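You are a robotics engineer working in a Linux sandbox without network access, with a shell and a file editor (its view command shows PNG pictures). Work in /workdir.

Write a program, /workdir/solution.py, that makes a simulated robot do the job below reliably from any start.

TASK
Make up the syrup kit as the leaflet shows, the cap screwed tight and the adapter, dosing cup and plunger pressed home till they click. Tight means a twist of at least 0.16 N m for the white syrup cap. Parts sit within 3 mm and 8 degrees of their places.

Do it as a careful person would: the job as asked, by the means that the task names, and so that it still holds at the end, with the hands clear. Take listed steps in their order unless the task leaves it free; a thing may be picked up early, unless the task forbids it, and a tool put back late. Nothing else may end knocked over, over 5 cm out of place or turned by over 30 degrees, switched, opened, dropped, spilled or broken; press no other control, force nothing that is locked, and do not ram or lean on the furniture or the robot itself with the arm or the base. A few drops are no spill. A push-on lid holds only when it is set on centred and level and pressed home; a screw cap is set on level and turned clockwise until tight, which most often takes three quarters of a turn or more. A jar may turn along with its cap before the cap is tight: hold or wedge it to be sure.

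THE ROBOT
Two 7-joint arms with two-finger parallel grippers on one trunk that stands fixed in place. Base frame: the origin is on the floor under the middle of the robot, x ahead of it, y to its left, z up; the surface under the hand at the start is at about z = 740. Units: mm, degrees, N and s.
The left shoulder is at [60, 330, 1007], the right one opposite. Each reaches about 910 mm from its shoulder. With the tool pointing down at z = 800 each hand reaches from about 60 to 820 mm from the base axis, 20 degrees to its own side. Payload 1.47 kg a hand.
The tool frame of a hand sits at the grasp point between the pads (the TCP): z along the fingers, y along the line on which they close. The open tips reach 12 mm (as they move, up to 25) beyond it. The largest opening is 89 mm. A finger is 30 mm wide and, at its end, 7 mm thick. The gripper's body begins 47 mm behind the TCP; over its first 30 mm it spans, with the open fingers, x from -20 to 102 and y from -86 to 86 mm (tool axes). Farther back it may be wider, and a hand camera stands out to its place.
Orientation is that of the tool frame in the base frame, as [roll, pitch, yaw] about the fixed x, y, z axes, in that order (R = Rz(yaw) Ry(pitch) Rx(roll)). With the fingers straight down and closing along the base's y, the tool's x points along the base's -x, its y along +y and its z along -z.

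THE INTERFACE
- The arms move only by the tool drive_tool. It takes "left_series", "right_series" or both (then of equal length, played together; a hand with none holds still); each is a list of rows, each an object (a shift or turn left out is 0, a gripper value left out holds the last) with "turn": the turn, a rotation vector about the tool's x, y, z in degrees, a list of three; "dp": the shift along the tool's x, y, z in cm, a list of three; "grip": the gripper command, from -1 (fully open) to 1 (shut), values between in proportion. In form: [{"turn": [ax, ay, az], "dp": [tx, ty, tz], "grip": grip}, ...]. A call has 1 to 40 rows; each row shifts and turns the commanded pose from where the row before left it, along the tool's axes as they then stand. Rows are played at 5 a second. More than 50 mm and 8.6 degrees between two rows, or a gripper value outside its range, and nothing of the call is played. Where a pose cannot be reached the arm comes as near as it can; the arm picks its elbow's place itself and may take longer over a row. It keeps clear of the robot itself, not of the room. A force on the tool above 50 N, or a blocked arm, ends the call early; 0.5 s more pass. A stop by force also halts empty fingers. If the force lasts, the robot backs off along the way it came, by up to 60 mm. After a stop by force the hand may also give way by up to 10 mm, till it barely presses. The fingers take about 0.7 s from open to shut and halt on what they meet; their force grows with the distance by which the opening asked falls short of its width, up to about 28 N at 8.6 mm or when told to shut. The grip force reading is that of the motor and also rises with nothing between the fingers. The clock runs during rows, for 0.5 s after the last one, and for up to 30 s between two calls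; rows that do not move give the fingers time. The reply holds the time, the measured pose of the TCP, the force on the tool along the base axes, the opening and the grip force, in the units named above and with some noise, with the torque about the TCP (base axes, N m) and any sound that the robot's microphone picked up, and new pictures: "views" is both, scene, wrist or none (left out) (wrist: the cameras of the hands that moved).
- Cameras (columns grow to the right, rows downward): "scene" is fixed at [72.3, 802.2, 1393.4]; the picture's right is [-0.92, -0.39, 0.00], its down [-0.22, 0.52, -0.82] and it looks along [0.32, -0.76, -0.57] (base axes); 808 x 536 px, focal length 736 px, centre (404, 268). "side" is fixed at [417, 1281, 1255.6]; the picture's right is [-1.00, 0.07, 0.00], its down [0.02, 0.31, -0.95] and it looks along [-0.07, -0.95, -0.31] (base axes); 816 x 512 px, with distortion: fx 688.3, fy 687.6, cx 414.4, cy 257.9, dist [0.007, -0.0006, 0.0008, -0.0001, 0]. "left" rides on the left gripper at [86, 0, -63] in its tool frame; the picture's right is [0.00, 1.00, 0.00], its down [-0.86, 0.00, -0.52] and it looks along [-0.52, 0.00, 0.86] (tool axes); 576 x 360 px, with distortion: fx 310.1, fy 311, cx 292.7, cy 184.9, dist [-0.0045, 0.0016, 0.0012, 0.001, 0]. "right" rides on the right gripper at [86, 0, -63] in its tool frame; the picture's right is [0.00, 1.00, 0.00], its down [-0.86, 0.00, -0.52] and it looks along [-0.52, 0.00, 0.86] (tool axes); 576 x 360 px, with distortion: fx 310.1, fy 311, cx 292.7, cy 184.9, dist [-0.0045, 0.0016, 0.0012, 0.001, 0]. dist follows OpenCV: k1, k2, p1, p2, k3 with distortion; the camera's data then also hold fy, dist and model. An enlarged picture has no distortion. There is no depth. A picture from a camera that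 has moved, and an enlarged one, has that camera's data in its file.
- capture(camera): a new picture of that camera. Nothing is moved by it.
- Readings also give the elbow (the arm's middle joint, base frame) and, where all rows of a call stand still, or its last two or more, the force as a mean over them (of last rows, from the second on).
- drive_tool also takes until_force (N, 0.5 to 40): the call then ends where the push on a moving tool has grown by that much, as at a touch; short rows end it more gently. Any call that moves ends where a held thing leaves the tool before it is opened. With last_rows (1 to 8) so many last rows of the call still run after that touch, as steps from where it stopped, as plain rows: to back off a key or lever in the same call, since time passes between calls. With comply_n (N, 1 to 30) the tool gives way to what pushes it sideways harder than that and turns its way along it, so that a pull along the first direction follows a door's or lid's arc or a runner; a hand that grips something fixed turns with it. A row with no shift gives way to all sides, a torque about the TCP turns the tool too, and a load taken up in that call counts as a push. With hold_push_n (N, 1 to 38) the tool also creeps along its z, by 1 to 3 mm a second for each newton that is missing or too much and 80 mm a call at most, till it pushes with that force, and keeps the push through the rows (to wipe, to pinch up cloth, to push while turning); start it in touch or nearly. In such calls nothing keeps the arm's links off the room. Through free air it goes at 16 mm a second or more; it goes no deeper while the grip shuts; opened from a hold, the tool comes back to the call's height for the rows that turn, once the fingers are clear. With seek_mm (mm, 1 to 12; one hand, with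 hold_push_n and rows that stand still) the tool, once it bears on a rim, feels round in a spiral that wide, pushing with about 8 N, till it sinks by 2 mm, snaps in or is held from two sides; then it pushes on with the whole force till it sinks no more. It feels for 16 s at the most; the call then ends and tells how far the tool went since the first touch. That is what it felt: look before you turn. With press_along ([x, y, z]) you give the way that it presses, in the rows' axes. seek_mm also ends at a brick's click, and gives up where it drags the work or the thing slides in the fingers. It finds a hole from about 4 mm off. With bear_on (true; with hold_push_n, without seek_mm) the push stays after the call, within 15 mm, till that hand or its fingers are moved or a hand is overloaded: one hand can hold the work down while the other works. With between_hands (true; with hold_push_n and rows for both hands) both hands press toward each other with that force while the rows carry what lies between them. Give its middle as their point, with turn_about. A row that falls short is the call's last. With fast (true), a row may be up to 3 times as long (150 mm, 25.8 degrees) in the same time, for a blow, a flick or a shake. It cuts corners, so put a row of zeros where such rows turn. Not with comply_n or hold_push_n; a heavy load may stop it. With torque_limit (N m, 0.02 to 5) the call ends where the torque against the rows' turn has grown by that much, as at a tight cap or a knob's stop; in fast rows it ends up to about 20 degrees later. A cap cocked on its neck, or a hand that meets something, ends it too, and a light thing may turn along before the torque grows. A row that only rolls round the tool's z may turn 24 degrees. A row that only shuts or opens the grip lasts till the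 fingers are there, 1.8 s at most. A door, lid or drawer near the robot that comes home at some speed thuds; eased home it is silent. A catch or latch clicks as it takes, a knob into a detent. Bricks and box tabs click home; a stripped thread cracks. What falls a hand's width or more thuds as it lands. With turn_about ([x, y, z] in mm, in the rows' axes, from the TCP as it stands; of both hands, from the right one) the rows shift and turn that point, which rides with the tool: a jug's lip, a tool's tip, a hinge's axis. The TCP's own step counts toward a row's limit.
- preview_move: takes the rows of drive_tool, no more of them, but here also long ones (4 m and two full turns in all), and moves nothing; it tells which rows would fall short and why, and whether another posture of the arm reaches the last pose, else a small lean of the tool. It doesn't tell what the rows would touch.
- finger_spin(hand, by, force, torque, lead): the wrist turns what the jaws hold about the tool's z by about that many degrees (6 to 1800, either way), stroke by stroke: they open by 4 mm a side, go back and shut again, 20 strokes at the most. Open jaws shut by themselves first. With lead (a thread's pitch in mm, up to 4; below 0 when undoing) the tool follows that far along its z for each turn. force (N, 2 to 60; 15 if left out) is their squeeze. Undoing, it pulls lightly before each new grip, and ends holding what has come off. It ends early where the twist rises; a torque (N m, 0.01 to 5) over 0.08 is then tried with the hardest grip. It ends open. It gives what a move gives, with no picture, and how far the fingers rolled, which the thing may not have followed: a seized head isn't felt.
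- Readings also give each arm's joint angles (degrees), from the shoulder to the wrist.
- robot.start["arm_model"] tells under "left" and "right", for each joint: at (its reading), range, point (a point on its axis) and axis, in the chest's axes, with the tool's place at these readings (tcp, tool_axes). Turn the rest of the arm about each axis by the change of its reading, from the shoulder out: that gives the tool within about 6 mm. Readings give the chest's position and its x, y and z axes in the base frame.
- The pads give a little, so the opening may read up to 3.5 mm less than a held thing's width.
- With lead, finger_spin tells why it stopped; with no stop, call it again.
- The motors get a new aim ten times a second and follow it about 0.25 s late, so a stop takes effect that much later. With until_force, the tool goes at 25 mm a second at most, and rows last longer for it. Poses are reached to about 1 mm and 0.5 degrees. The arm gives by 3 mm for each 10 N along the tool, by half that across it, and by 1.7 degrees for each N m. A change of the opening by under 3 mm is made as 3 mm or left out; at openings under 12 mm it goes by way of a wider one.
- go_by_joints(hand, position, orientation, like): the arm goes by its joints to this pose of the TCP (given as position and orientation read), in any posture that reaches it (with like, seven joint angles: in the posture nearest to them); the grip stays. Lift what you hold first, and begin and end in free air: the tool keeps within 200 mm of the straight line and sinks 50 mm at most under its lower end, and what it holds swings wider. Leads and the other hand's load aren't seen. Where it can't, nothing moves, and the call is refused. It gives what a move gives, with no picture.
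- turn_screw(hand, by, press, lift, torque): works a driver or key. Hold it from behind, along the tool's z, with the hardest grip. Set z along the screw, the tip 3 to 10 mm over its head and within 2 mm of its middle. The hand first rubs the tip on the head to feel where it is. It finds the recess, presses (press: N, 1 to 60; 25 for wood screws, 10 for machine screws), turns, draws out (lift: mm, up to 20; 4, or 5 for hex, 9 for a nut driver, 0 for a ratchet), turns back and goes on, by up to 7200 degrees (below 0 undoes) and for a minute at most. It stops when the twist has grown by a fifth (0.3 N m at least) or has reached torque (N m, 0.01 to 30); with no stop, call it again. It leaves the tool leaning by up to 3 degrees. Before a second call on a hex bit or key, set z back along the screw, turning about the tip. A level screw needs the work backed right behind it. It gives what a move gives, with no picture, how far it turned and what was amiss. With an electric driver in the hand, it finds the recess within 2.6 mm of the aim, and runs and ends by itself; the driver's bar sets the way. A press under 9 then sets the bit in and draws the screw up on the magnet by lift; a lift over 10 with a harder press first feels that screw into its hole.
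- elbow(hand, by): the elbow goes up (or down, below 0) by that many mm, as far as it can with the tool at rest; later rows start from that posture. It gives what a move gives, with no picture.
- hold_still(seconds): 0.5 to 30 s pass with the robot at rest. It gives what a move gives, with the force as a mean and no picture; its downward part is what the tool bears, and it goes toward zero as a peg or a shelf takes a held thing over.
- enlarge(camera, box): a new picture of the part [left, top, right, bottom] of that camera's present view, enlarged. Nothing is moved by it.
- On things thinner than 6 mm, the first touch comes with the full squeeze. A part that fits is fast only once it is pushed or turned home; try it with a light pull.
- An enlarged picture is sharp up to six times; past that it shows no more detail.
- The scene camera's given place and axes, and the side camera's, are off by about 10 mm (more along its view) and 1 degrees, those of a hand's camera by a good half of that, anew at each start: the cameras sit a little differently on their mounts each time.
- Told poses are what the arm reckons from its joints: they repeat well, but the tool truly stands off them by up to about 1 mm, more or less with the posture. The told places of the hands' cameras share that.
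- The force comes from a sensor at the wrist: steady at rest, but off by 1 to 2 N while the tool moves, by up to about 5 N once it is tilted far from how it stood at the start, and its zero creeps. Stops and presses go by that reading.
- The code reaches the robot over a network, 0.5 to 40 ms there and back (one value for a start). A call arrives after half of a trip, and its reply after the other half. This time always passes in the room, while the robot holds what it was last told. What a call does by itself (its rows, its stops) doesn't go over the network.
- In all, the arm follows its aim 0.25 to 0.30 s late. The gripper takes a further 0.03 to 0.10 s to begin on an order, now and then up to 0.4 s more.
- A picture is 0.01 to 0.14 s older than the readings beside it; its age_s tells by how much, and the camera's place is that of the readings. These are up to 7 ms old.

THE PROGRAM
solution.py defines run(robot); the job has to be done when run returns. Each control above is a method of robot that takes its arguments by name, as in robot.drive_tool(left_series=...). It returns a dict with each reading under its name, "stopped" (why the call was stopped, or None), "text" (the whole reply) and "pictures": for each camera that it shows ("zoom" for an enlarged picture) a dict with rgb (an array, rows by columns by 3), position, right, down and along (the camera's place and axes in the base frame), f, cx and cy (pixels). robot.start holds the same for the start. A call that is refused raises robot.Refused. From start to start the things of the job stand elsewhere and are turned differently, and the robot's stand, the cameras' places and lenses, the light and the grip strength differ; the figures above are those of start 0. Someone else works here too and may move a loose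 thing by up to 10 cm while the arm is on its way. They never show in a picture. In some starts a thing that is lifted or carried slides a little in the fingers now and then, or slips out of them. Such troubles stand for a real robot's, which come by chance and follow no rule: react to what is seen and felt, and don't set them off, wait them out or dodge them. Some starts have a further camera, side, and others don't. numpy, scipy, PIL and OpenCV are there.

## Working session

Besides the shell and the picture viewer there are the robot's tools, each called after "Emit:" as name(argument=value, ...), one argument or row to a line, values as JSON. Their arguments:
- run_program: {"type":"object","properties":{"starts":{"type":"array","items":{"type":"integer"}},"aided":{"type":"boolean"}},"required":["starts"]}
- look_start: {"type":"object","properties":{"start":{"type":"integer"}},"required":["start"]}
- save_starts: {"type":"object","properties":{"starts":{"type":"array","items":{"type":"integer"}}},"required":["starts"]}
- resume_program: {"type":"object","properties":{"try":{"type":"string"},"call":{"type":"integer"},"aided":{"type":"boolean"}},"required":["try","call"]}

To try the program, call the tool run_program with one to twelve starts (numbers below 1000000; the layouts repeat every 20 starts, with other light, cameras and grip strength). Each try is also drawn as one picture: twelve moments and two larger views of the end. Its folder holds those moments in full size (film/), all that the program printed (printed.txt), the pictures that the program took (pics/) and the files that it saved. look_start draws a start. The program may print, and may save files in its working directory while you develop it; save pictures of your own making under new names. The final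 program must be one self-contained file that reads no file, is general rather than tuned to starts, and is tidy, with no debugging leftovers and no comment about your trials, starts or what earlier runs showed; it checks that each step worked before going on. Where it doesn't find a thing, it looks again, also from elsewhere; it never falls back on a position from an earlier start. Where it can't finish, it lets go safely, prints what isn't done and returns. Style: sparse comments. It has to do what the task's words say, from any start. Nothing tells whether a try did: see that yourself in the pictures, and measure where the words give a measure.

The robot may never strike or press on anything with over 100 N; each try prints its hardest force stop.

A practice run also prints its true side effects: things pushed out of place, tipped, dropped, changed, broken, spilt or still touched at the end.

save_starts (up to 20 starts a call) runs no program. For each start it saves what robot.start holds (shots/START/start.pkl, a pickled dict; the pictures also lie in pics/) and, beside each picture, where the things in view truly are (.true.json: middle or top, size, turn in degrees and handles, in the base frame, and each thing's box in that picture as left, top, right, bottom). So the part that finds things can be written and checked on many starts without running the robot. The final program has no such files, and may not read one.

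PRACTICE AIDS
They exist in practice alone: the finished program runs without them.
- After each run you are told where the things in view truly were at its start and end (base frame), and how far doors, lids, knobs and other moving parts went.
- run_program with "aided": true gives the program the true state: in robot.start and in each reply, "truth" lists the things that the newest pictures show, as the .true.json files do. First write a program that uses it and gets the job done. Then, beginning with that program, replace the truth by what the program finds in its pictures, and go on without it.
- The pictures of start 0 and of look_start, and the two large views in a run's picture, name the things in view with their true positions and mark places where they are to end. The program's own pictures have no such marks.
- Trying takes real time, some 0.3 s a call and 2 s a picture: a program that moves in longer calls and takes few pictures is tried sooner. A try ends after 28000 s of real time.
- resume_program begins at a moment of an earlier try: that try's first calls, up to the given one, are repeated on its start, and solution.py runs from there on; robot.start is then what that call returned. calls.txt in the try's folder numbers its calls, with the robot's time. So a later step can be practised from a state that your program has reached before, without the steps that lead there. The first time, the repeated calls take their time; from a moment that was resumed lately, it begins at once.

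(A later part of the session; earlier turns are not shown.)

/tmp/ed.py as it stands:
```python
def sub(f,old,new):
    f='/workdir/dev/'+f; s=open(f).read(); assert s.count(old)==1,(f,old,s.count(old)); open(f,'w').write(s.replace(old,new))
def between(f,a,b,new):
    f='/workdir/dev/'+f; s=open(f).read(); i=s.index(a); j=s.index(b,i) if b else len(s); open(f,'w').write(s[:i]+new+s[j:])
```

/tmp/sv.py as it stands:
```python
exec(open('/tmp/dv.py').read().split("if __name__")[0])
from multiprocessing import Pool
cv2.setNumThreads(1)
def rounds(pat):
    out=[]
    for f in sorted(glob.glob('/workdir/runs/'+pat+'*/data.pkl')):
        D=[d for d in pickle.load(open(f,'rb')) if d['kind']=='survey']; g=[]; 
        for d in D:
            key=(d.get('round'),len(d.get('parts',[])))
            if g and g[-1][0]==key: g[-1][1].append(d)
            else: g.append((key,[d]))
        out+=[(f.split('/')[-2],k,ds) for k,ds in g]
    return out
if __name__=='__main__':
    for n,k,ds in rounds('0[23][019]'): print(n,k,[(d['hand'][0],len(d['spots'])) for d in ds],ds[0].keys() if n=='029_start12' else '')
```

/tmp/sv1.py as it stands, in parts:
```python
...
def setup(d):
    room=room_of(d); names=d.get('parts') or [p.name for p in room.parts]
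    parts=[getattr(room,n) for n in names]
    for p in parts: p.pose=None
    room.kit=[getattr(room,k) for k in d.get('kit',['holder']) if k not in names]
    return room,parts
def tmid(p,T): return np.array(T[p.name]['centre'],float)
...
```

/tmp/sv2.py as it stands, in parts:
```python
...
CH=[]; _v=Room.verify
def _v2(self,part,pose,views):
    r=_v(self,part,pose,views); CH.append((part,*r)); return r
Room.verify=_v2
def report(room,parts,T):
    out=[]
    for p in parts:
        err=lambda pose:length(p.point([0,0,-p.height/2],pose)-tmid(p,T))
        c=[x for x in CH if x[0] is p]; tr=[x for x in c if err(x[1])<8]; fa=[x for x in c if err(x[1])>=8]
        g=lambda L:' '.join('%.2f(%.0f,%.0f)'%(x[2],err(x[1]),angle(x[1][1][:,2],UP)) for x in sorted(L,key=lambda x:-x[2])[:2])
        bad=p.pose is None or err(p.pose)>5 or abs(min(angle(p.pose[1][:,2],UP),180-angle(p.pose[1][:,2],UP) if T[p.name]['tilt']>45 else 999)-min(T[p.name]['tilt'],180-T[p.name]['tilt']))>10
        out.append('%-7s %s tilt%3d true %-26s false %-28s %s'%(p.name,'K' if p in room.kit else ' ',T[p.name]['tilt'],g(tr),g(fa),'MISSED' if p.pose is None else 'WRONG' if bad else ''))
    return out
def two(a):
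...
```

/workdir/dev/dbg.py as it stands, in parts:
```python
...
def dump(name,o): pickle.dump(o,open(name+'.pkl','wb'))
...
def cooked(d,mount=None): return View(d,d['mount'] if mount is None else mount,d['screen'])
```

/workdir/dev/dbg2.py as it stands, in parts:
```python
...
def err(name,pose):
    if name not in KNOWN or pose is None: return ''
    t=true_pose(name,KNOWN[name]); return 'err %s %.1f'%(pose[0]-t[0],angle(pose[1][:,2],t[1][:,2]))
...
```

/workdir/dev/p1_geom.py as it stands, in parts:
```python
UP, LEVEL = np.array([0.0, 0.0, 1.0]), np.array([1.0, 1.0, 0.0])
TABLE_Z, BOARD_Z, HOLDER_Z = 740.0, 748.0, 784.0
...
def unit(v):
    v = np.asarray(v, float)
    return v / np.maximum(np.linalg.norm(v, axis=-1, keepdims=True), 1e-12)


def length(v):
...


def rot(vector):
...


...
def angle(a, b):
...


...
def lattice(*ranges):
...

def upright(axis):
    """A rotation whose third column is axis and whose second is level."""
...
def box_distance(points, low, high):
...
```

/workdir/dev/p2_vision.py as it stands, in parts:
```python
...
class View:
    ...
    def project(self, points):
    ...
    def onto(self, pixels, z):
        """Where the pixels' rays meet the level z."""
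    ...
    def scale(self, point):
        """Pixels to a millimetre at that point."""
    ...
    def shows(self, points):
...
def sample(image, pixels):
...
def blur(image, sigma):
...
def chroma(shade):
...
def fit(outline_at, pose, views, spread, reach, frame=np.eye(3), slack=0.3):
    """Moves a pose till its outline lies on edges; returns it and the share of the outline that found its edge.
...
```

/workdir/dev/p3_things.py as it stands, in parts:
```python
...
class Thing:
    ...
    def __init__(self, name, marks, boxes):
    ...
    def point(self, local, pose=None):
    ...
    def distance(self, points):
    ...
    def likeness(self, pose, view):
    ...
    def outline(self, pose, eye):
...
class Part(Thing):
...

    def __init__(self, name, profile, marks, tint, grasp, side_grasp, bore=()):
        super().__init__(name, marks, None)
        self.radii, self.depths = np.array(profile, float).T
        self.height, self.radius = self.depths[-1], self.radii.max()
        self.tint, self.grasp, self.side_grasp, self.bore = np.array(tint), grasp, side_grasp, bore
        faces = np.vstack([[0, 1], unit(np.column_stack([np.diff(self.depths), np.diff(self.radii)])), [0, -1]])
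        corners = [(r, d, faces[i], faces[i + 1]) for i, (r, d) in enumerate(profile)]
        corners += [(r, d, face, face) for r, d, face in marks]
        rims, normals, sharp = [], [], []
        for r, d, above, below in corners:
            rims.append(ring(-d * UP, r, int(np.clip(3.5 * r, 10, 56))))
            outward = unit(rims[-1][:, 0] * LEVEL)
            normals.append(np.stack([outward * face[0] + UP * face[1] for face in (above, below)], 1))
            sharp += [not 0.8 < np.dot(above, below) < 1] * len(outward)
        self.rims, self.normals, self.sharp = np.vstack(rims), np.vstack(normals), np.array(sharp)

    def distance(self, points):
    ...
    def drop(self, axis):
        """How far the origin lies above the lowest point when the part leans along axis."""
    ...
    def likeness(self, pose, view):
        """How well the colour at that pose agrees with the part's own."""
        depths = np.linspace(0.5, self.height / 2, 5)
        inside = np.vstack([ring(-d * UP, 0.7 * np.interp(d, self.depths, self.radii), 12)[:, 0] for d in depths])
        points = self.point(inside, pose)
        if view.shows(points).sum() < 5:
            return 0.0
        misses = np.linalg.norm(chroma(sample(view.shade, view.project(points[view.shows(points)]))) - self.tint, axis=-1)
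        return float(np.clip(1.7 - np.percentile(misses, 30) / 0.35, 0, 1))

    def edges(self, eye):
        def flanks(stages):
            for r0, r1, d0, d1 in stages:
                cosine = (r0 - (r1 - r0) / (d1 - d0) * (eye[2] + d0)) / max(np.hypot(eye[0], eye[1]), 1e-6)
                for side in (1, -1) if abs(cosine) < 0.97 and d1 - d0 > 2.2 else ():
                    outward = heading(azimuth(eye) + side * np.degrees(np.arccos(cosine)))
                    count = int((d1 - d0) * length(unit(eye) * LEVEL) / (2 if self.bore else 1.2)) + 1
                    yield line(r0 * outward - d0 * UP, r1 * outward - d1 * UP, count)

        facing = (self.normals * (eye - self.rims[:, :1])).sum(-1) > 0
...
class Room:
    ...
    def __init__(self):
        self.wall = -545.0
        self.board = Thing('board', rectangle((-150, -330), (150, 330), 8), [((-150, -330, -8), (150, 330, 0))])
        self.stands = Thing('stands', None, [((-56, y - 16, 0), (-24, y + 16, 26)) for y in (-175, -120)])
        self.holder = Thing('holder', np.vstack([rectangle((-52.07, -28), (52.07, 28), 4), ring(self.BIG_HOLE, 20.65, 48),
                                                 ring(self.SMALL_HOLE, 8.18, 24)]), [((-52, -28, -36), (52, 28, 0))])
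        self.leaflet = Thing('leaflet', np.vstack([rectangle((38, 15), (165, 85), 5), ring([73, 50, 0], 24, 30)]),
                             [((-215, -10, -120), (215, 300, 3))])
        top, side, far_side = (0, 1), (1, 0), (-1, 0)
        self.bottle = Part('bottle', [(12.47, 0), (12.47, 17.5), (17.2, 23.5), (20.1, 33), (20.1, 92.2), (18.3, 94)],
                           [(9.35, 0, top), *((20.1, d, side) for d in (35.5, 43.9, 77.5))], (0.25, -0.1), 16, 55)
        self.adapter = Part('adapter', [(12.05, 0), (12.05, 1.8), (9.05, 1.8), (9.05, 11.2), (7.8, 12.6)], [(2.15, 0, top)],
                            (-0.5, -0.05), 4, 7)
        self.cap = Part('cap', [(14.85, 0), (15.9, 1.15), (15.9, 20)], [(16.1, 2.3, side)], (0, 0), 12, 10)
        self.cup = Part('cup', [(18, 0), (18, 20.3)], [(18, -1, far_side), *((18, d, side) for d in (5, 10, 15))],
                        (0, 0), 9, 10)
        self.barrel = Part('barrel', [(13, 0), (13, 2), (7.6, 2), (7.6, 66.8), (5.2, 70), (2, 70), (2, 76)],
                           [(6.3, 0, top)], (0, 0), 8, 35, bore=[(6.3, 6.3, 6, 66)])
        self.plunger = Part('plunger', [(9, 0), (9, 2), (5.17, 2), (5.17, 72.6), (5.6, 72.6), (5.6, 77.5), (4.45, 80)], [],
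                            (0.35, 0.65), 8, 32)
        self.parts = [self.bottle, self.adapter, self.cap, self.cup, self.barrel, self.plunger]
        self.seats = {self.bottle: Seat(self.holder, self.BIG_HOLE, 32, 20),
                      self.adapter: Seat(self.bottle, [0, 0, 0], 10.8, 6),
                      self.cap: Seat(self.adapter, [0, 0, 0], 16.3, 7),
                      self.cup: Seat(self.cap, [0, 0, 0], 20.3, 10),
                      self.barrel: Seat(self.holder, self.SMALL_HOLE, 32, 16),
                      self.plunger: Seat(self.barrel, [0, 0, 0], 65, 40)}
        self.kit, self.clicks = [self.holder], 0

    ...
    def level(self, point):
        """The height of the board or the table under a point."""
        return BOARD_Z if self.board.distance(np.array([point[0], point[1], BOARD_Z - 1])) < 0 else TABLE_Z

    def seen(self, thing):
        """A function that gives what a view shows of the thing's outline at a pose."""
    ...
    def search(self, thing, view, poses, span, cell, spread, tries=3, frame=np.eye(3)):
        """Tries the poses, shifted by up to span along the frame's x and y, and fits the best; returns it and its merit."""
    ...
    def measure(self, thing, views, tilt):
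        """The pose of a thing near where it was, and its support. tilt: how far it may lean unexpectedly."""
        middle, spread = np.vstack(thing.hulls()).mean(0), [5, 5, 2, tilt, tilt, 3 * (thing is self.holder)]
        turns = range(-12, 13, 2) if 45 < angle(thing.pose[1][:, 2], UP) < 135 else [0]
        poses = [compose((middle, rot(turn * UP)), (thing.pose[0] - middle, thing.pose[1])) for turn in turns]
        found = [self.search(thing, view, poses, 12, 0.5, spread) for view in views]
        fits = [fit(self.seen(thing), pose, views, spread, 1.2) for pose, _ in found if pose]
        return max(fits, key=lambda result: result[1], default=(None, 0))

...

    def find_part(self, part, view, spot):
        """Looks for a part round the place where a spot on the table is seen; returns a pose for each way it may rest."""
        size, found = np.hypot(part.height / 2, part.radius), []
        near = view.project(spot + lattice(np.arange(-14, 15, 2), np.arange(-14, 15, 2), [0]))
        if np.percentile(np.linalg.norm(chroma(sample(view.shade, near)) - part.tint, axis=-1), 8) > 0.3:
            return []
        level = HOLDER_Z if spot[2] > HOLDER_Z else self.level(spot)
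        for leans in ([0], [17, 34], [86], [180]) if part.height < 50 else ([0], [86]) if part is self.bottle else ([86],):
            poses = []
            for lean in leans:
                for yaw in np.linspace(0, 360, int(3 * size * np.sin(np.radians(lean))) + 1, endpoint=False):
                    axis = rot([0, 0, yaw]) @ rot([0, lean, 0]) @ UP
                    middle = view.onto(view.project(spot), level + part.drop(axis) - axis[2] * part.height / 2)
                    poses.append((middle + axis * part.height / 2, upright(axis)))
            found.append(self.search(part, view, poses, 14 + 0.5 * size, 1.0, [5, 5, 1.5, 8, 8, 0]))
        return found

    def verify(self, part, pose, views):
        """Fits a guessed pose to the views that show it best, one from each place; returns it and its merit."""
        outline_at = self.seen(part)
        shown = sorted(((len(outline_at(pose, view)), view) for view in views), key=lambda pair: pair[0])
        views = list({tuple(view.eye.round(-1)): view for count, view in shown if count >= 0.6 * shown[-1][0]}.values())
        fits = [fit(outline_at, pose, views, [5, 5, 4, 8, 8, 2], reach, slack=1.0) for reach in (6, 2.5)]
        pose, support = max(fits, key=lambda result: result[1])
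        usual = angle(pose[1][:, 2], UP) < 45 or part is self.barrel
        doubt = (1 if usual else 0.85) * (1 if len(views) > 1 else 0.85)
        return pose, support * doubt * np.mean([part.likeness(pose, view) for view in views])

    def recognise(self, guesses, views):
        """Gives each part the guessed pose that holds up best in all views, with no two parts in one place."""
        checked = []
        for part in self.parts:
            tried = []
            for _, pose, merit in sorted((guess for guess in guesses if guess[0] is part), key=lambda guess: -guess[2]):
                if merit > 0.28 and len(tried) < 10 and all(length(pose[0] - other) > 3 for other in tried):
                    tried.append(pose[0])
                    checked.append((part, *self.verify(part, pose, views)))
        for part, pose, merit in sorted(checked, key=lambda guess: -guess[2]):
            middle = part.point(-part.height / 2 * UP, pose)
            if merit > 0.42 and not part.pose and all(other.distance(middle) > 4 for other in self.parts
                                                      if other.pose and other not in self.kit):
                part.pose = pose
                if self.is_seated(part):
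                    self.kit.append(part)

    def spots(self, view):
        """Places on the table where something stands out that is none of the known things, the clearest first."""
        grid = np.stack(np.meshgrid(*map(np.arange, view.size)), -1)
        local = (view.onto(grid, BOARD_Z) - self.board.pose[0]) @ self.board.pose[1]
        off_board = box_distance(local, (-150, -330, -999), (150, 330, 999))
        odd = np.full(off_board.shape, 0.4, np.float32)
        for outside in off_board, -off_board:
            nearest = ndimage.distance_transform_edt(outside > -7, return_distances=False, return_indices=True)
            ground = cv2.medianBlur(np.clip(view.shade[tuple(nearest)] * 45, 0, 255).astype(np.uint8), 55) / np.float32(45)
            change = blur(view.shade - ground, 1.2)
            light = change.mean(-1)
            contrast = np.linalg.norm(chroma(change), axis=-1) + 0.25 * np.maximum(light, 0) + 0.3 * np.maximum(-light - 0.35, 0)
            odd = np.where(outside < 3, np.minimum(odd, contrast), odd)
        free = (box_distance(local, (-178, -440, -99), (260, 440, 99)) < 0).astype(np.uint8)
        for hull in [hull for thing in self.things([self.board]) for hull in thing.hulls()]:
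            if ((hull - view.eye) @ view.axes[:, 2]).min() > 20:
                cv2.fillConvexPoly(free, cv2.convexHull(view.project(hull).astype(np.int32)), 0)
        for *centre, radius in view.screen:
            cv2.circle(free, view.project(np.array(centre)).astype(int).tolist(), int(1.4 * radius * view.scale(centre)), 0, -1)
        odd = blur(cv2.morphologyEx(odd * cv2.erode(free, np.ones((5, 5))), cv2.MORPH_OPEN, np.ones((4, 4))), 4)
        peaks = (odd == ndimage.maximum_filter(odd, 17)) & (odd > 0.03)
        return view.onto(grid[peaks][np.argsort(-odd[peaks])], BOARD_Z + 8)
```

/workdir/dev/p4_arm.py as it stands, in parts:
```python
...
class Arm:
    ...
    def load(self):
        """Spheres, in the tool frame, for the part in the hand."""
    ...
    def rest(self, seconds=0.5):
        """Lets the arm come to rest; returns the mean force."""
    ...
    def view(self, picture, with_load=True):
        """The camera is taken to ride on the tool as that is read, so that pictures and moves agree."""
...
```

View /workdir/view/b.png

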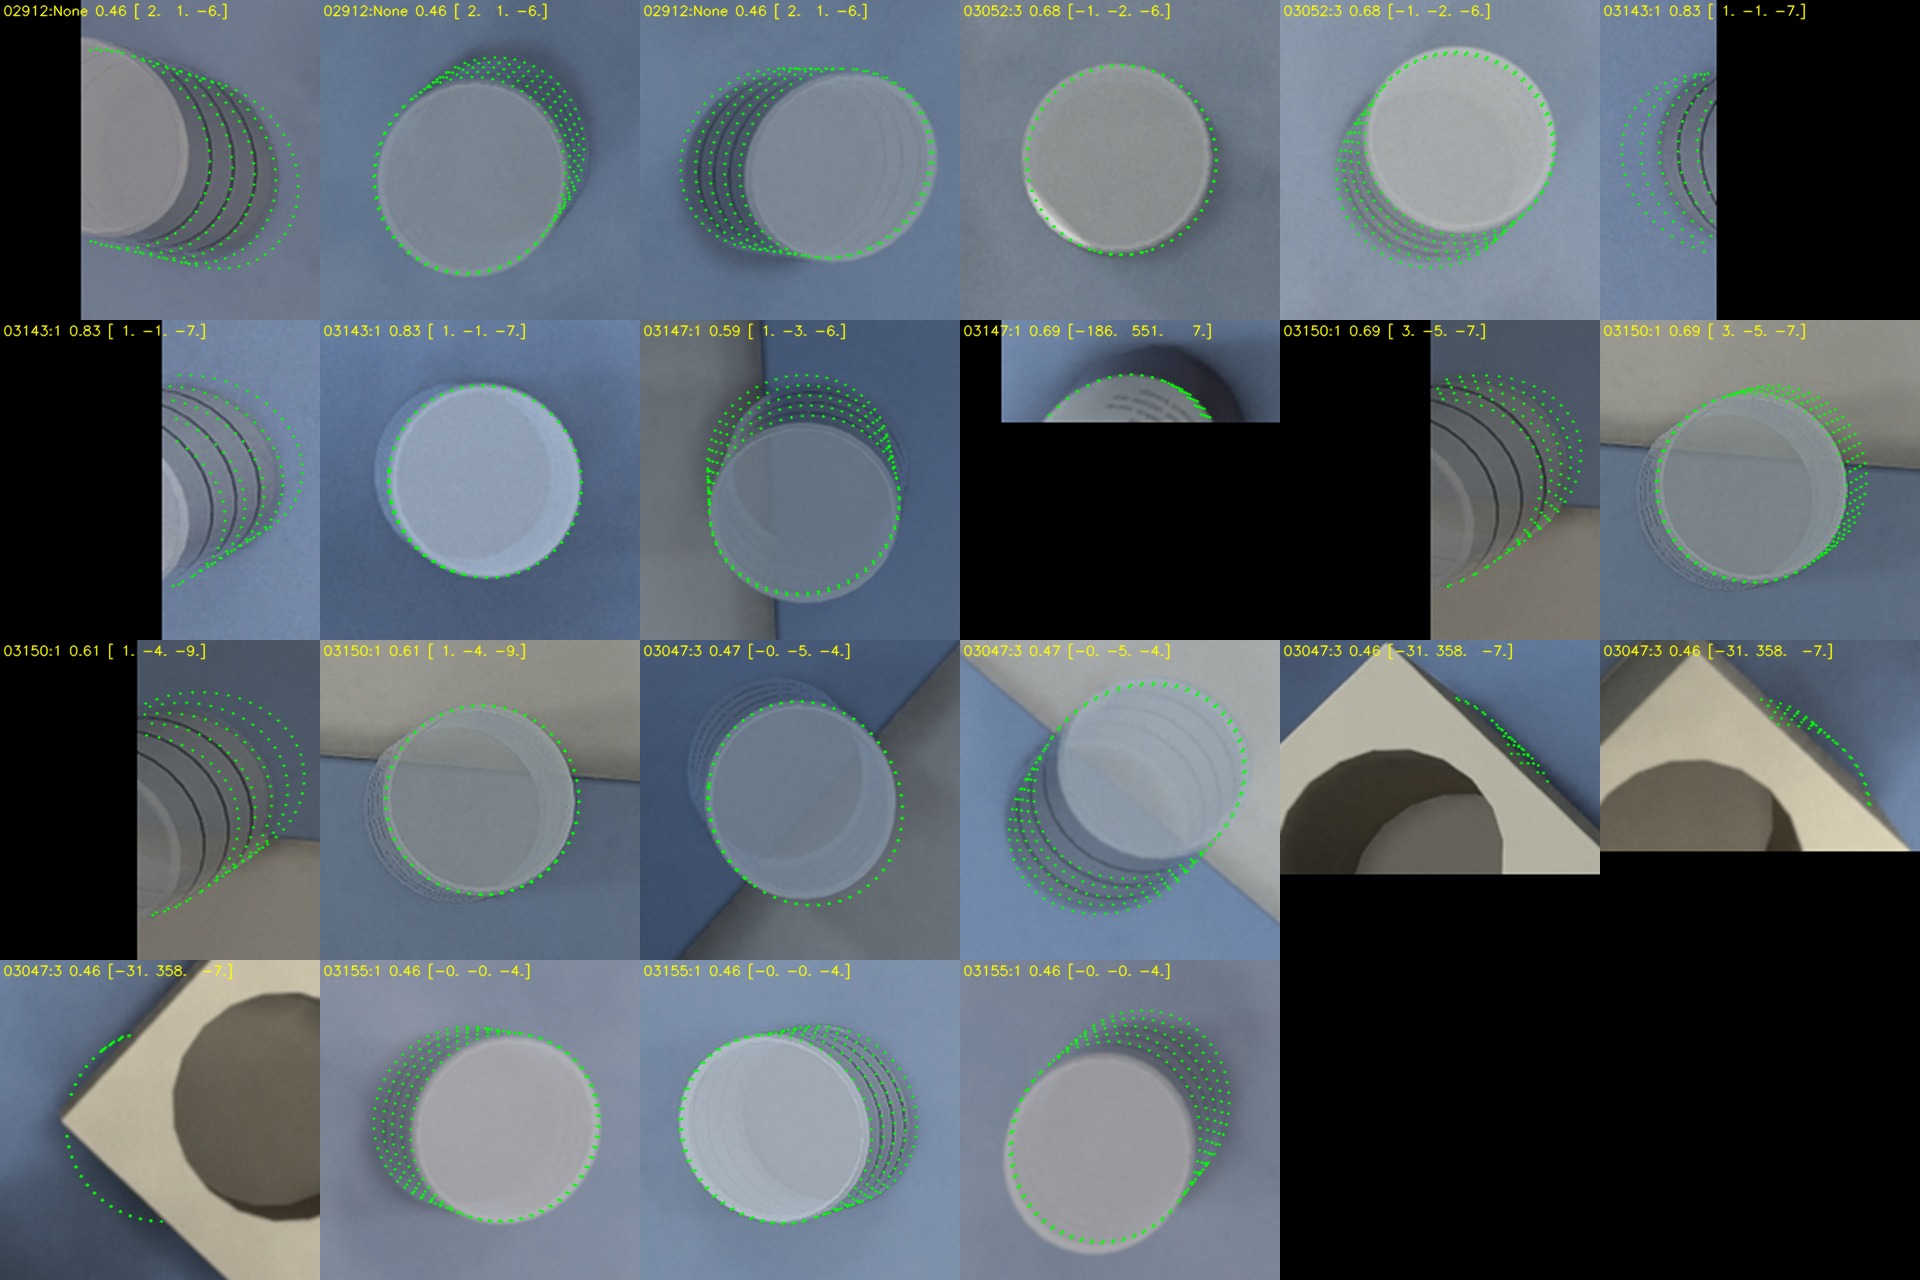

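View /workdir/view/a.png

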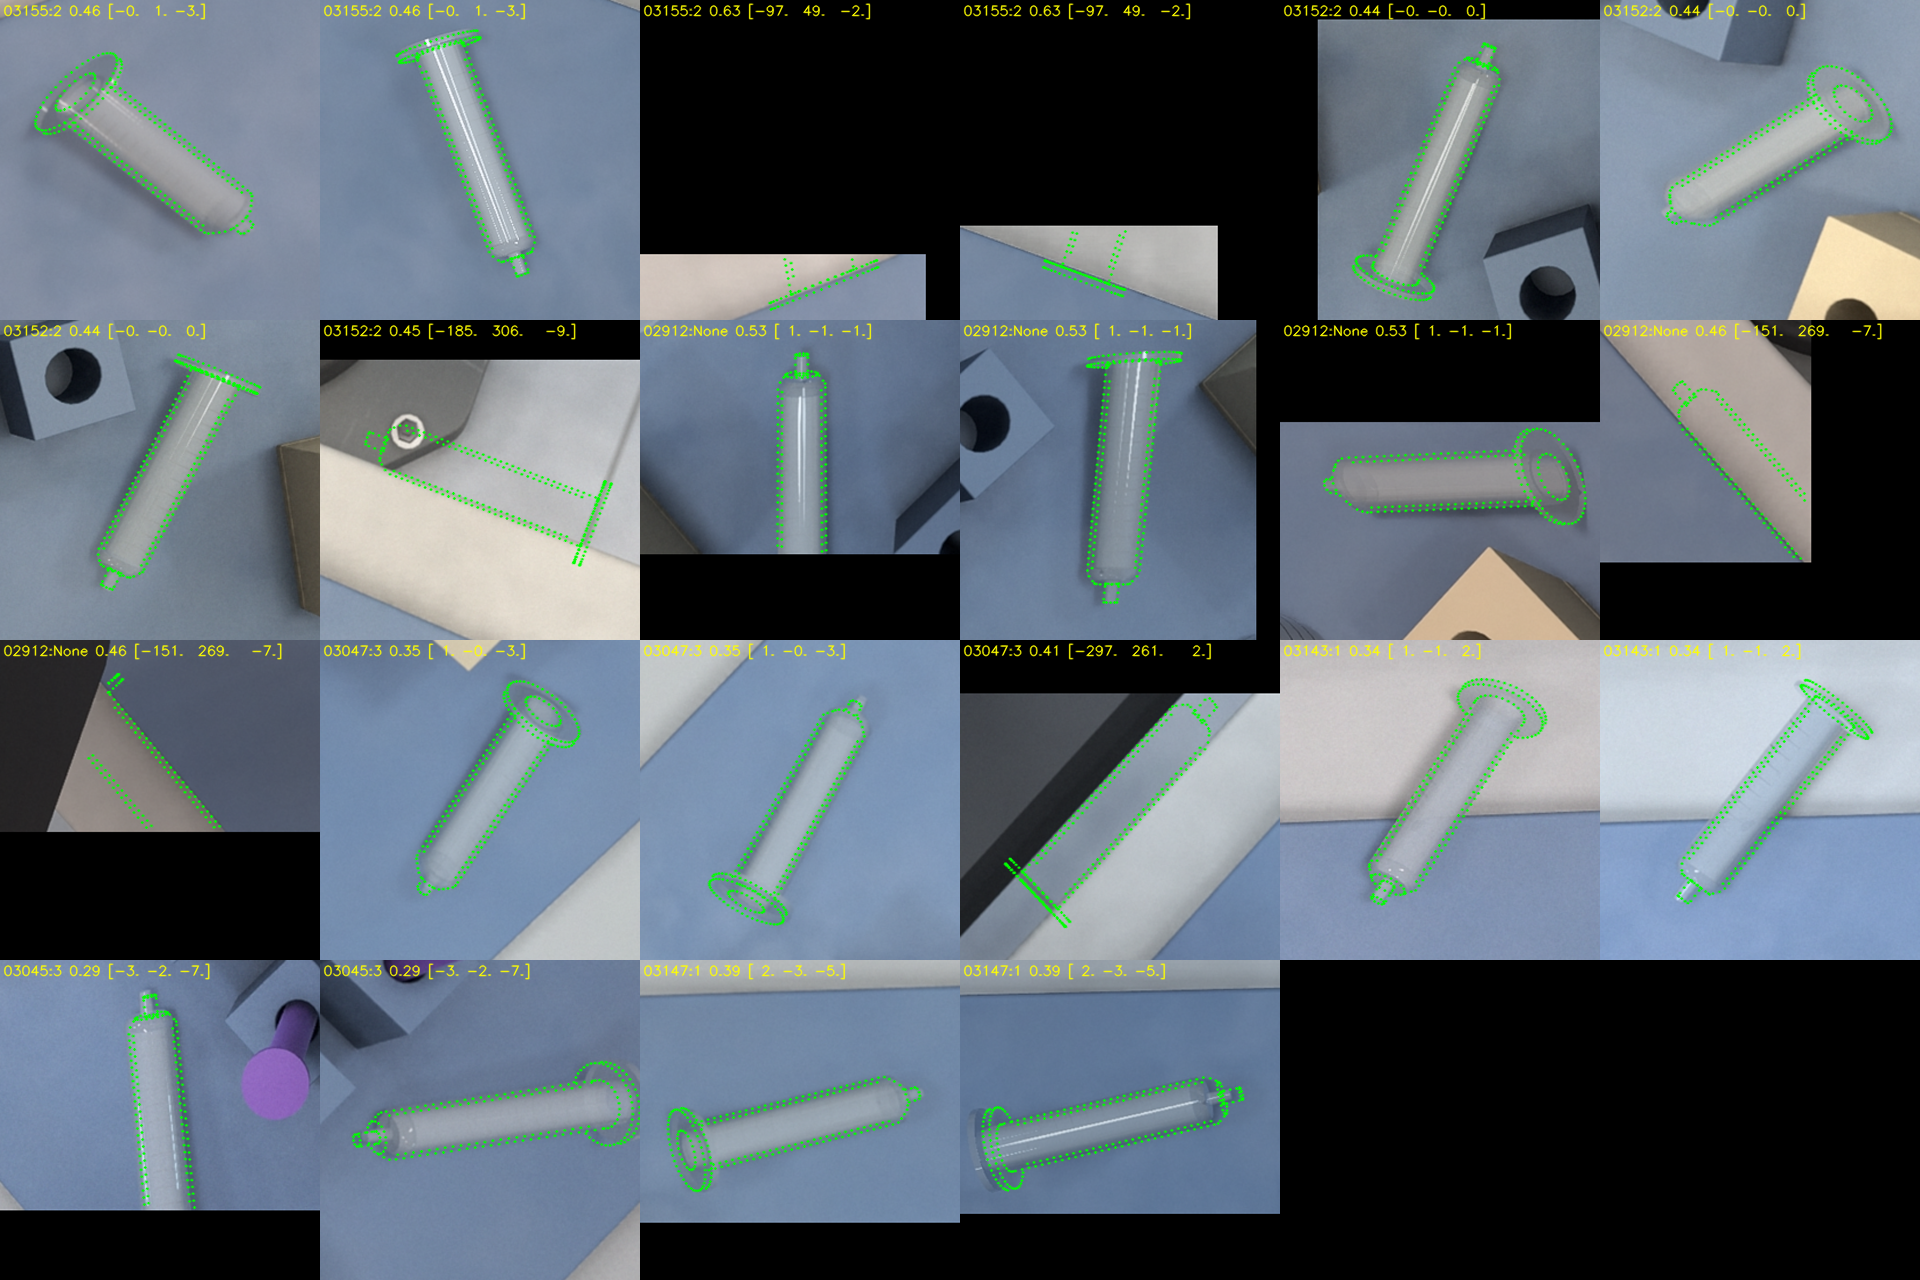

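```bash
cd /workdir; export OMP_NUM_THREADS=1; python3 - <<'E'
exec(open('/tmp/ed.py').read())
f='p3_things.py'
sub(f,"[5, 5, 2, tilt, tilt, 3 * (thing is self.holder)]","[5, 5, 2, tilt, tilt, 3]")
between(f,"    def find_part(self","    def recognise(self",'''    def find_part(self, part, view, spot):
        """Looks for a part round the place where a spot is seen; yields a pose and its merit for each way it may rest."""
        size, off_board = np.hypot(part.height / 2, part.radius), self.off_board(spot)
        near = view.project(spot + lattice(np.arange(-14, 15, 2), np.arange(-14, 15, 2), [0]))
        if np.percentile(np.linalg.norm(chroma(sample(view.shade, near)) - part.tint, axis=-1), 8) > 0.3:
            return
        level = HOLDER_Z if spot[2] > HOLDER_Z else BOARD_Z if off_board < 8 else TABLE_Z
        ways = [(part.rests, level, 0.3), ([part.lying], level, 4)]
        if abs(off_board) < size + 5:
            ways.append((part.on_edge, TABLE_Z, 4))
        for leans, floor, sway in [([lean], floor, sway) for leans, floor, sway in ways for lean in leans]:
            poses = []
            for lean in leans:
                for yaw in np.linspace(0, 360, int(3 * size * np.sin(np.radians(lean))) + 1, endpoint=False):
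                    axis = rot([0, 0, yaw]) @ rot([0, lean, 0]) @ UP
                    middle = view.onto(view.project(spot), floor + part.drop(axis) - axis[2] * part.height / 2)
                    poses.append((middle + axis * part.height / 2, upright(axis)))
            yield self.search(part, view, poses, 14 + 0.5 * size, 1.0, [5, 5, sway / 4, sway, sway, 3])

    def verify(self, part, pose, views):
        """Fits a guessed pose to the views that show it best, one from each place; returns it and its merit."""
        outline_at = self.seen(part)
        shown = sorted(((view.shows(part.outline(pose, view.eye)[:, 0]).mean(), view) for view in views), key=lambda pair: pair[0])
        views = list({tuple(view.eye.round(-1)): view for share, view in shown if share >= 0.7 * shown[-1][0]}.values())
        sway = 0.3 if abs(pose[1][2, 2]) > 0.9998 else 3
        fits = [fit(outline_at, pose, views, [5, 5, sway, sway, sway, 3], reach, slack=1.0) for reach in (5, 2)]
        pose, support = max(fits, key=lambda result: result[1])
        usual = angle(pose[1][:, 2], UP) < 45 or part is self.barrel
        doubt = (1 if usual else 0.75) * (1 if len(views) > 1 else 0.85) * min(1.0, shown[-1][0] / 0.7)
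        return pose, support * doubt * np.mean([part.likeness(pose, view) for view in views])

''')
sub(f,"        ways = [(part.rests, level, 0.3), ([part.lying], level, 4)]\n        if abs(off_board) < size + 5:\n            ways.append((part.on_edge, TABLE_Z, 4))\n        for leans, floor, sway in [([lean], floor, sway) for leans, floor, sway in ways for lean in leans]:\n",
"""        ways = [([lean], level, 4 if lean % 180 else 0.3) for lean in part.rests]
        if abs(off_board) < size + 5:
            ways.append((part.on_edge, TABLE_Z, 4))
        for leans, floor, sway in ways:
""")
sub(f,'''        return BOARD_Z if self.board.distance(np.array([point[0], point[1], BOARD_Z - 1])) < 0 else TABLE_Z
''','''        return BOARD_Z if self.off_board(point) < 0 else TABLE_Z

    def off_board(self, points):
        """How far points lie beyond the board's edge, seen from above."""
        return box_distance(((points - self.board.pose[0]) @ self.board.pose[1])[..., :2], (-150, -330), (150, 330))
''')
sub(f,"""        local = (view.onto(grid, BOARD_Z) - self.board.pose[0]) @ self.board.pose[1]
        off_board = box_distance(local, (-150, -330, -999), (150, 330, 999))
""","""        places = view.onto(grid, BOARD_Z)
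        off_board = self.off_board(places)
""")
sub(f,"        free = (box_distance(local, (-178, -440, -99), (260, 440, 99)) < 0).astype(np.uint8)\n","        free = ((off_board < 110) & ((places - self.board.pose[0]) @ self.board.pose[1][:, 0] > -178)).astype(np.uint8)\n")
sub(f,"    def __init__(self, name, profile, marks, tint, grasp, side_grasp, bore=()):\n","    def __init__(self, name, profile, marks, tint, grasp, side_grasp, rests, on_edge, bore=()):\n")
sub(f,"        faces = np.vstack([[0, 1]","        self.rests, self.on_edge = rests, on_edge\n        faces = np.vstack([[0, 1]")
sub(f,"(0.25, -0.1), 16, 55)","(0.25, -0.1), 16, 55, [0, 90], [])")
sub(f,"(-0.5, -0.05), 4, 7)","(-0.5, -0.05), 4, 7, [0, 72, 180], [25, 40])")
sub(f,"(0, 0), 12, 10)","(0, 0), 12, 10, [0, 90, 180], [16, 25])")
sub(f,"(0, 0), 9, 10)","(0, 0), 9, 10, [0, 90, 180], [15, 23])")
sub(f,"(0, 0), 8, 35, bore","(0, 0), 8, 35, [85], [78, 93], bore")
sub(f,"(0.35, 0.65), 8, 32)","(0.35, 0.65), 8, 32, [87], [80, 94])")
sub(f,'''        return float(np.clip(1.7 - np.percentile(misses, 30) / 0.35, 0, 1))
''','''        return float(np.clip(1.7 - np.percentile(misses, 30) / 0.35, 0, 1))

    def contrast(self, pose, view):
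        """How much the picture at that pose stands out from both its sides."""
        depths = np.linspace(0.1, 0.8, 12) * self.height
        axis = self.point(-np.outer(depths, UP), pose)
        side = unit(np.cross(pose[1][:, 2], axis[0] - view.eye)) * (np.interp(depths, self.depths, self.radii)[:, None] + 3.5)
        left, middle, right = (np.mean([sample(view.shade, view.project(axis + (k + j) * side)) for j in (-0.1, 0, 0.1)], 0)
                               for k in (-1, 0, 1))
        return np.percentile(np.linalg.norm([left - middle, right - middle], axis=-1).min(0), 60)
''')
E
cat > /tmp/sv4.py <<'E'
exec(open('/tmp/sv1.py').read().split("if __name__=='__main__':\n    R=")[0])
def one2(a):
    n,k,ds=a; out=[]; t0=time.time()
    for i,d in enumerate(ds):
        room,parts=setup(d); new=room.spots(cooked(d['wide']))[:len(parts)+4]; Z=[cooked(z) for z in d['zooms']]
        for spot in new:
            j=int(np.argmin(np.linalg.norm(d['spots']-spot,axis=1)))
            if length(d['spots'][j]-spot)>35: continue
            for p in parts:
                for pose,m in room.find_part(p,Z[j],spot):
                    if pose: out.append((i,j,p.name,pose,m,length(p.point([0,0,-p.height/2],pose)-tmid(p,ds[-1]['T']))))
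    print(round(time.time()-t0),end=' ',flush=True)
    return out
if __name__=='__main__':
    R=[r for r in rounds('0[23][019]') if (r[0][:3]=='031' and r[1][0]<3) or (r[0][:3]=='030' and r[1][0]==3) or r[0] in ('029_start42','029_start12')]
    with Pool(2) as P: out=P.map(one2,R,1)
    pickle.dump(list(zip([r[:2] for r in R],out)),open('/tmp/guesses.pkl','wb'))
E
python3 - <<'E'
s=open('/tmp/sv2.py').read()
s=s.replace("r=_v(self,part,pose,views); CH.append((part,*r)); return r","r=_v(self,part,pose,views); V=[v for v in views if v.shows(part.outline(r[0],v.eye)[:,0]).mean()>.7]; CH.append((part,*r,np.median([part.contrast(r[0],v) for v in V]) if V else -1)); return r")
s=s.replace("'%.2f(%.0f,%.0f)'%(x[2],err(x[1]),angle(x[1][1][:,2],UP))","'%.2f(%.0f,%.0f,c%.0f)'%(x[2],err(x[1]),angle(x[1][1][:,2],UP),x[3]*100)").replace("%-26s false %-28s","%-33s false %-35s")
open('/tmp/sv2.py','w').write(s)
E
python3 /tmp/sv4.py; python3 /tmp/sv2.py > /tmp/o.txt; grep -v "^plunger\|^adapter\|^bottle" /tmp/o.txt;  grep "^plunger\|^adapter\|^bottle" /tmp/o.txt | grep "MISS\|WRONG"
```

```text
19 28 20 22 23 21 31 25 33 32 8 19 0 35 7 37 6 39 barrel  02912 None   tilt 85 true 0.53(2,85,c46)                    false 0.27(45,88,c13) 0.26(369,84,c6)     
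barrel  02942 None   tilt 85 true 0.53(1,85,c65)                    false 0.47(210,86,c49) 0.39(205,85,c4)    
barrel  03043 3   tilt 93 true 0.39(3,93,c17) 0.33(1,85,c16)     false 0.22(203,82,c2) 0.21(207,88,c4)     MISSED
barrel  03045 3   tilt 85 true 0.34(3,86,c42) 0.24(2,94,c40)     false 0.32(281,88,c15) 0.28(305,85,c23)   MISSED
barrel  03047 3   tilt 85 true 0.30(2,85,c36)                    false 0.35(156,93,c103) 0.31(263,81,c2)   MISSED
barrel  03052 3   tilt 85 true 0.40(2,86,c49) 0.39(2,86,c49)     false 0.31(108,81,c3) 0.30(87,90,c21)     MISSED
barrel  03143 1   tilt 93 true 0.36(5,90,c13) 0.32(3,96,c15)     false 0.33(259,81,c2) 0.32(245,81,c3)     MISSED
barrel  03143 2   tilt 93 true 0.38(0,94,c16) 0.37(2,94,c14)     false 0.33(94,99,c1) 0.31(439,81,c3)      MISSED
barrel  03145 1   tilt 85 true 0.39(1,88,c50)                    false 0.37(280,84,c22) 0.36(300,84,c21)   MISSED
barrel  03145 2   tilt 85 true 0.45(2,86,c45) 0.38(1,85,c45)     false 0.32(98,87,c1) 0.30(283,88,c24)     
barrel  03147 1   tilt 85 true 0.42(2,84,c35)                    false 0.35(234,96,c7) 0.30(306,85,c23)    MISSED
barrel  03147 2   tilt 85 true 0.44(2,84,c38) 0.33(4,81,c33)     false 0.24(306,96,c4)                     
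barrel  03150 1   tilt 85 true 0.48(1,85,c40) 0.40(6,85,c41)     false 0.31(38,91,c27) 0.31(171,85,c3)     
barrel  03152 1   tilt 85 true 0.47(0,85,c45)                    false 0.25(105,80,c1) 0.24(105,80,c7)     
barrel  03152 2   tilt 85 true 0.44(0,85,c45)                    false 0.37(123,89,c9) 0.35(204,96,c14)    
barrel  03155 1   tilt 85 true 0.49(3,82,c44)                    false 0.37(73,86,c44) 0.35(45,86,c19)     
barrel  03155 2   tilt 85 true 0.52(1,85,c20) 0.50(2,85,c22)     false 0.43(267,95,c22) 0.33(104,94,c-100) 
cap     02912 None   tilt  0 true 0.68(0,0,c125) 0.61(0,180,c124)   false 0.25(294,180,c23) 0.23(105,180,c76) 
cap     02942 None   tilt  0 true 0.50(2,0,c98) 0.48(3,180,c99)     false 0.30(154,89,c92) 0.27(327,97,c1)    
cap     03043 3   tilt  0 true 0.64(1,0,c91) 0.63(1,0,c91)       false 0.23(87,180,c54) 0.23(88,0,c53)     
cap     03045 3   tilt  0 true 0.55(1,180,c107) 0.49(1,0,c106)   false 0.24(171,96,c14) 0.23(261,95,c20)   WRONG
cap     03047 3   tilt  0 true 0.65(0,0,c72) 0.52(1,180,c88)     false 0.31(376,16,c25) 0.24(207,90,c29)   
cap     03052 3   tilt  0 true 0.66(1,0,c114) 0.55(2,180,c97)    false 0.31(298,0,c11) 0.29(295,180,c15)   
cap     03143 1   tilt  0 true 0.62(1,0,c109) 0.55(0,180,c112)   false 0.34(97,0,c64) 0.29(98,180,c88)     
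cap     03143 2   tilt  0 true 0.65(0,180,c121) 0.58(0,0,c120)   false 0.75(183,94,c29) 0.35(389,99,c1)    WRONG
cap     03145 1   tilt  0 true 0.55(0,0,c103) 0.52(0,180,c106)   false 0.27(168,180,c14) 0.23(288,90,c10)  
cap     03145 2   tilt  0 true 0.57(1,0,c94) 0.55(1,180,c96)     false 0.38(296,93,c3) 0.23(201,180,c122)  
cap     03147 1   tilt  0 true 0.58(2,0,c71) 0.37(2,180,c73)     false 0.36(376,25,c10) 0.31(375,15,c14)   
cap     03150 1   tilt  0 true 0.66(1,0,c124) 0.66(1,0,c123)     false 0.26(8,96,c116) 0.25(459,25,c18)    
cap     03152 1   tilt  0 true 0.63(1,0,c94) 0.54(1,180,c95)     false 0.33(390,97,c2) 0.28(285,180,c28)   
cap     03155 1   tilt  0 true 0.55(0,180,c126) 0.54(0,180,c126) false 0.29(288,180,c91) 0.27(131,180,c26) WRONG
cup     02912 None   tilt  0 true 0.44(1,0,c23) 0.35(2,180,c23)     false 0.20(136,88,c54) 0.15(124,94,c14)   
cup     02942 None   tilt  0 true 0.45(2,0,c34) 0.33(1,180,c34)     false 0.27(232,0,c86) 0.23(233,15,c48)    
cup     03043 3   tilt  0 true 0.48(2,0,c34) 0.45(1,0,c34)       false 0.25(336,0,c84) 0.22(337,180,c81)   
cup     03045 3   tilt  0 true 0.43(1,0,c25) 0.30(1,180,c25)     false 0.26(148,0,c37) 0.20(148,180,c38)   
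cup     03047 3   tilt  0 true 0.47(1,0,c64) 0.45(7,18,c21)      false 0.38(358,0,c62) 0.37(372,14,c62)    
cup     03052 3   tilt  0 true 0.53(1,0,c20) 0.43(1,180,c21)     false 0.23(104,88,c11) 0.21(297,180,c89)  
cup     03143 1   tilt  0 true 0.54(3,0,c57) 0.36(3,180,c57)     false 0.27(205,26,c15) 0.26(333,0,c132)   
cup     03143 2   tilt  0 true 0.49(2,0,c46) 0.49(2,0,c42)       false 0.23(423,180,c109) 0.17(135,95,c2)  
cup     03145 1   tilt  0 true 0.47(1,0,c24) 0.39(1,180,c24)     false 0.19(155,0,c15) 0.19(125,91,c3)     
cup     03145 2   tilt  0 true 0.46(1,0,c27) 0.37(1,180,c27)     false 0.29(128,0,c27) 0.23(117,94,c16)    
cup     03147 1   tilt  0 true 0.57(6,13,c16) 0.55(1,0,c37)      false 0.44(369,28,c76) 0.23(225,94,c2)    WRONG
cup     03150 1   tilt  0 true 0.42(1,0,c21) 0.28(1,180,c21)     false 0.71(10,15,c12) 0.28(457,0,c111)    WRONG
cup     03152 1   tilt  0 true 0.46(1,0,c23) 0.34(1,180,c22)     false 0.29(284,24,c4) 0.28(278,93,c2)     
cup     03155 1   tilt  0 true 0.44(1,0,c28) 0.31(1,180,c28)     false 0.30(196,0,c77) 0.24(196,180,c87)   
[3, 4, 6, 6, 6, 3, 5, 6, 7, 7, 4, 1, 5, 0, 7, 1, 7, 1]
bottle  03147 1   tilt  0 true                                   false                                     MISSED
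plunger 03150 2 K tilt  0 true 0.79(7,5,c42)                     false                                     WRONG
```

```bash
cd /workdir; export OMP_NUM_THREADS=1; python3 - <<'E'
exec(open('/tmp/ed.py').read())
f='p3_things.py'
sub(f,"""                    poses.append((middle + axis * part.height / 2, upright(axis)))
""","""                    pose = middle + axis * part.height / 2, upright(axis)
                    lowest = min(part.point(part.rims[:, 0], pose), key=lambda point: point[2])
                    if leans is not part.on_edge or self.off_board(lowest) - self.off_board(middle) > 0.3 * size:
                        poses.append(pose)
""")
sub(f,"lowest = min(part.point(part.rims[:, 0], pose), key=lambda point: point[2])","lowest = part.point(part.rims[(part.rims[:, 0] @ pose[1][2]).argmin(), 0], pose)")
E
python3 /tmp/sv4.py; cat > /tmp/ft.py <<'E'
exec(open('/tmp/sv2.py').read().split("if __name__=='__main__':\n    G=")[0])
def feats(a):
    two(a); ds=a[0][2]; room,parts=setup(ds[-1]); views=[cooked(z) for d in ds for z in d['zooms']]; out=[]
    for x in CH:
        p=getattr(room,x[0].name); pose=x[1]
        if p.name in('plunger',): continue
        shown=sorted(((v.shows(p.outline(pose,v.eye)[:,0]).mean(),v) for v in views),key=lambda q:q[0]); V=list({tuple(v.eye.round(-1)):v for n,v in shown if n>=.7*shown[-1][0]}.values())
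        rec=[]
        for v in V:
            o=room.seen(p)(pose,v)
            if len(o)<12: continue
            sc=v.scale(pose[0]); px=v.project(o[:,0]); al=unit(v.project(o[:,0]+.1*o[:,1])-px); nr=al[:,::-1]*[1,-1]
            sh=blur(v.shade,.8*sc); du,dv=np.gradient(sh,axis=(1,0)); best=None
            for dx in(-.7,0,.7):
              for dy in(-.7,0,.7):
                q=px+np.array([dx,dy])*sc; gx,gy=sample(du,q)*sc,sample(dv,q)*sc
                n=np.linalg.norm(gx*nr[:,:1]+gy*nr[:,1:],axis=-1); t=np.linalg.norm(gx*al[:,:1]+gy*al[:,1:],axis=-1)
                e=n/(n+2*t+.02)
                if best is None or e.mean()>best[0].mean(): best=e,n,t
            rec.append((px-px.mean(0),best[1],best[2],len(o)/len(p.outline(pose,v.eye))))
        out.append((p.name,a[0][0][:3]+a[0][0][9:]+':%s'%a[0][1][0],length(p.point([0,0,-p.height/2],pose)-tmid(p,ds[-1]['T'])),angle(pose[1][:,2],UP),ds[-1]['T'][p.name]['tilt'],x[2],x[3],rec))
    return out
if __name__=='__main__':
    G=dict(pickle.load(open('/tmp/guesses.pkl','rb')))
    R=[(r,G[r[:2]]) for r in rounds('0[23][019]') if r[:2] in G]
    with Pool(2) as P: out=P.map(feats,R,1)
    pickle.dump([x for o in out for x in o],open('/tmp/feats.pkl','wb'))
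E
python3 /tmp/ft.py; cat > /tmp/fa.py <<'E'
import pickle,numpy as np
np.set_printoptions(precision=2,linewidth=200)
F=pickle.load(open('/tmp/feats.pkl','rb'))
def ori(rec,k=2,fl=.02,low=None):
    s=[]
    for px,n,t,sh in rec:
        e=n/(n+k*t+fl)
        if low:
            w=px@np.linalg.inv(np.linalg.cholesky(np.cov(px.T)+np.eye(2))).T
            sec=(np.arctan2(*w.T)*3/np.pi+3).astype(int)%6; m=np.sort([e[sec==i].mean() for i in range(6) if (sec==i).sum()>3]); s.append(m[:low].mean()*min(1,sh/.6))
        else: s.append(e.mean()*min(1,sh/.6))
    return np.mean(s) if s else 0
for nm,f in dict(sup=lambda x:x[5],ori=lambda x:ori(x[7]),low3=lambda x:ori(x[7],low=3),low2=lambda x:ori(x[7],low=2),low3f=lambda x:ori(x[7],3,.01,3),both=lambda x:(ori(x[7],low=3)*x[5])**.5).items():
    print(nm)
    for name in 'bottle adapter cap cup barrel'.split():
        keys=sorted({x[1] for x in F if x[0]==name})
        tr=[max([f(x) for x in F if x[0]==name and x[1]==k and x[2]<6 and abs(x[3]-x[4])<12],default=0) for k in keys]
        fa=[max([f(x) for x in F if x[0]==name and x[1]==k and x[2]>12],default=0) for k in keys]
        print('  %-7s'%name,np.sort(tr)[:5],np.sort(fa)[::-1][:5],'margin',np.sort(np.subtract(tr,fa))[:4])
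E
python3 /tmp/fa.py
```

```text
19 25 20 21 22 21 28 22 30 30 7 15 0 30 5 32 4 31 sup
  bottle  [0.43 0.49 0.52 0.57 0.58] [0.24 0.21 0.19 0.17 0.15] margin [0.22 0.33 0.34 0.45]
  adapter [0.51 0.68 0.69 0.7  0.71] [0 0 0 0 0] margin [0.51 0.68 0.69 0.7 ]
  cap     [0.49 0.5  0.53 0.55 0.57] [0.75 0.38 0.38 0.36 0.34] margin [-0.17  0.19  0.19  0.24]
  cup     [0.42 0.43 0.44 0.44 0.45] [0.38 0.3  0.29 0.28 0.28] margin [0.09 0.13 0.14 0.17]
  barrel  [0.3  0.34 0.36 0.38 0.39] [0.47 0.43 0.37 0.37 0.37] margin [-0.05  0.02  0.02  0.04]
ori
  bottle  [0.68 0.69 0.72 0.73 0.73] [0.6  0.37 0.37 0.33 0.31] margin [0.08 0.37 0.37 0.41]
  adapter [0.67 0.73 0.76 0.78 0.78] [0 0 0 0 0] margin [0.67 0.73 0.76 0.78]
  cap     [0.76 0.76 0.79 0.79 0.79] [0.71 0.68 0.63 0.61 0.59] margin [0.09 0.12 0.19 0.2 ]
  cup     [0.61 0.61 0.62 0.62 0.63] [0.68 0.62 0.59 0.59 0.57] margin [-0.01  0.05  0.05  0.06]
  barrel  [0.48 0.52 0.52 0.55 0.57] [0.58 0.5  0.47 0.46 0.45] margin [0.   0.04 0.07 0.09]
low3
  bottle  [0.63 0.64 0.65 0.68 0.68] [0.53 0.29 0.28 0.28 0.25] margin [0.1  0.39 0.4  0.4 ]
  adapter [0.56 0.68 0.69 0.72 0.75] [0 0 0 0 0] margin [0.56 0.68 0.69 0.72]
  cap     [0.69 0.73 0.75 0.75 0.75] [0.58 0.52 0.51 0.47 0.44] margin [0.19 0.24 0.28 0.28]
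  cup     [0.52 0.52 0.53 0.54 0.56] [0.57 0.5  0.49 0.47 0.45] margin [0.03 0.05 0.08 0.11]
  barrel  [0.42 0.42 0.44 0.46 0.46] [0.47 0.33 0.32 0.3  0.29] margin [0.04 0.14 0.2  0.21]
low2
  bottle  [0.6  0.62 0.63 0.64 0.66] [0.51 0.27 0.27 0.26 0.23] margin [0.11 0.37 0.39 0.4 ]
  adapter [0.48 0.65 0.66 0.71 0.73] [0 0 0 0 0] margin [0.48 0.65 0.66 0.71]
  cap     [0.68 0.73 0.73 0.73 0.74] [0.56 0.49 0.46 0.45 0.42] margin [0.2  0.27 0.28 0.3 ]
  cup     [0.48 0.5  0.51 0.53 0.53] [0.51 0.46 0.45 0.44 0.4 ] margin [0.03 0.06 0.09 0.14]
  barrel  [0.38 0.4  0.43 0.44 0.44] [0.41 0.3  0.3  0.25 0.23] margin [0.06 0.16 0.19 0.22]
low3f
  bottle  [0.59 0.6  0.61 0.64 0.64] [0.53 0.29 0.28 0.27 0.24] margin [0.07 0.35 0.36 0.39]
  adapter [0.54 0.63 0.65 0.68 0.71] [0 0 0 0 0] margin [0.54 0.63 0.65 0.68]
  cap     [0.66 0.7  0.72 0.72 0.72] [0.55 0.55 0.55 0.49 0.43] margin [0.17 0.19 0.23 0.23]
  cup     [0.51 0.53 0.54 0.54 0.56] [0.57 0.48 0.48 0.46 0.45] margin [0.05 0.09 0.09 0.12]
  barrel  [0.42 0.42 0.43 0.44 0.45] [0.47 0.32 0.31 0.31 0.27] margin [0.03 0.16 0.2  0.2 ]
both
  bottle  [0.52 0.58 0.58 0.63 0.63] [0.34 0.2  0.2  0.19 0.16] margin [0.19 0.38 0.44 0.46]
  adapter [0.53 0.68 0.71 0.71 0.73] [0 0 0 0 0] margin [0.53 0.68 0.71 0.71]
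  cap     [0.61 0.62 0.63 0.64 0.64] [0.42 0.41 0.41 0.39 0.37] margin [0.23 0.26 0.27 0.28]
  cup     [0.47 0.48 0.49 0.49 0.5 ] [0.38 0.37 0.37 0.36 0.34] margin [0.11 0.11 0.12 0.16]
  barrel  [0.38 0.4  0.4  0.4  0.43] [0.39 0.39 0.35 0.31 0.28] margin [0.09 0.11 0.11 0.15]
```

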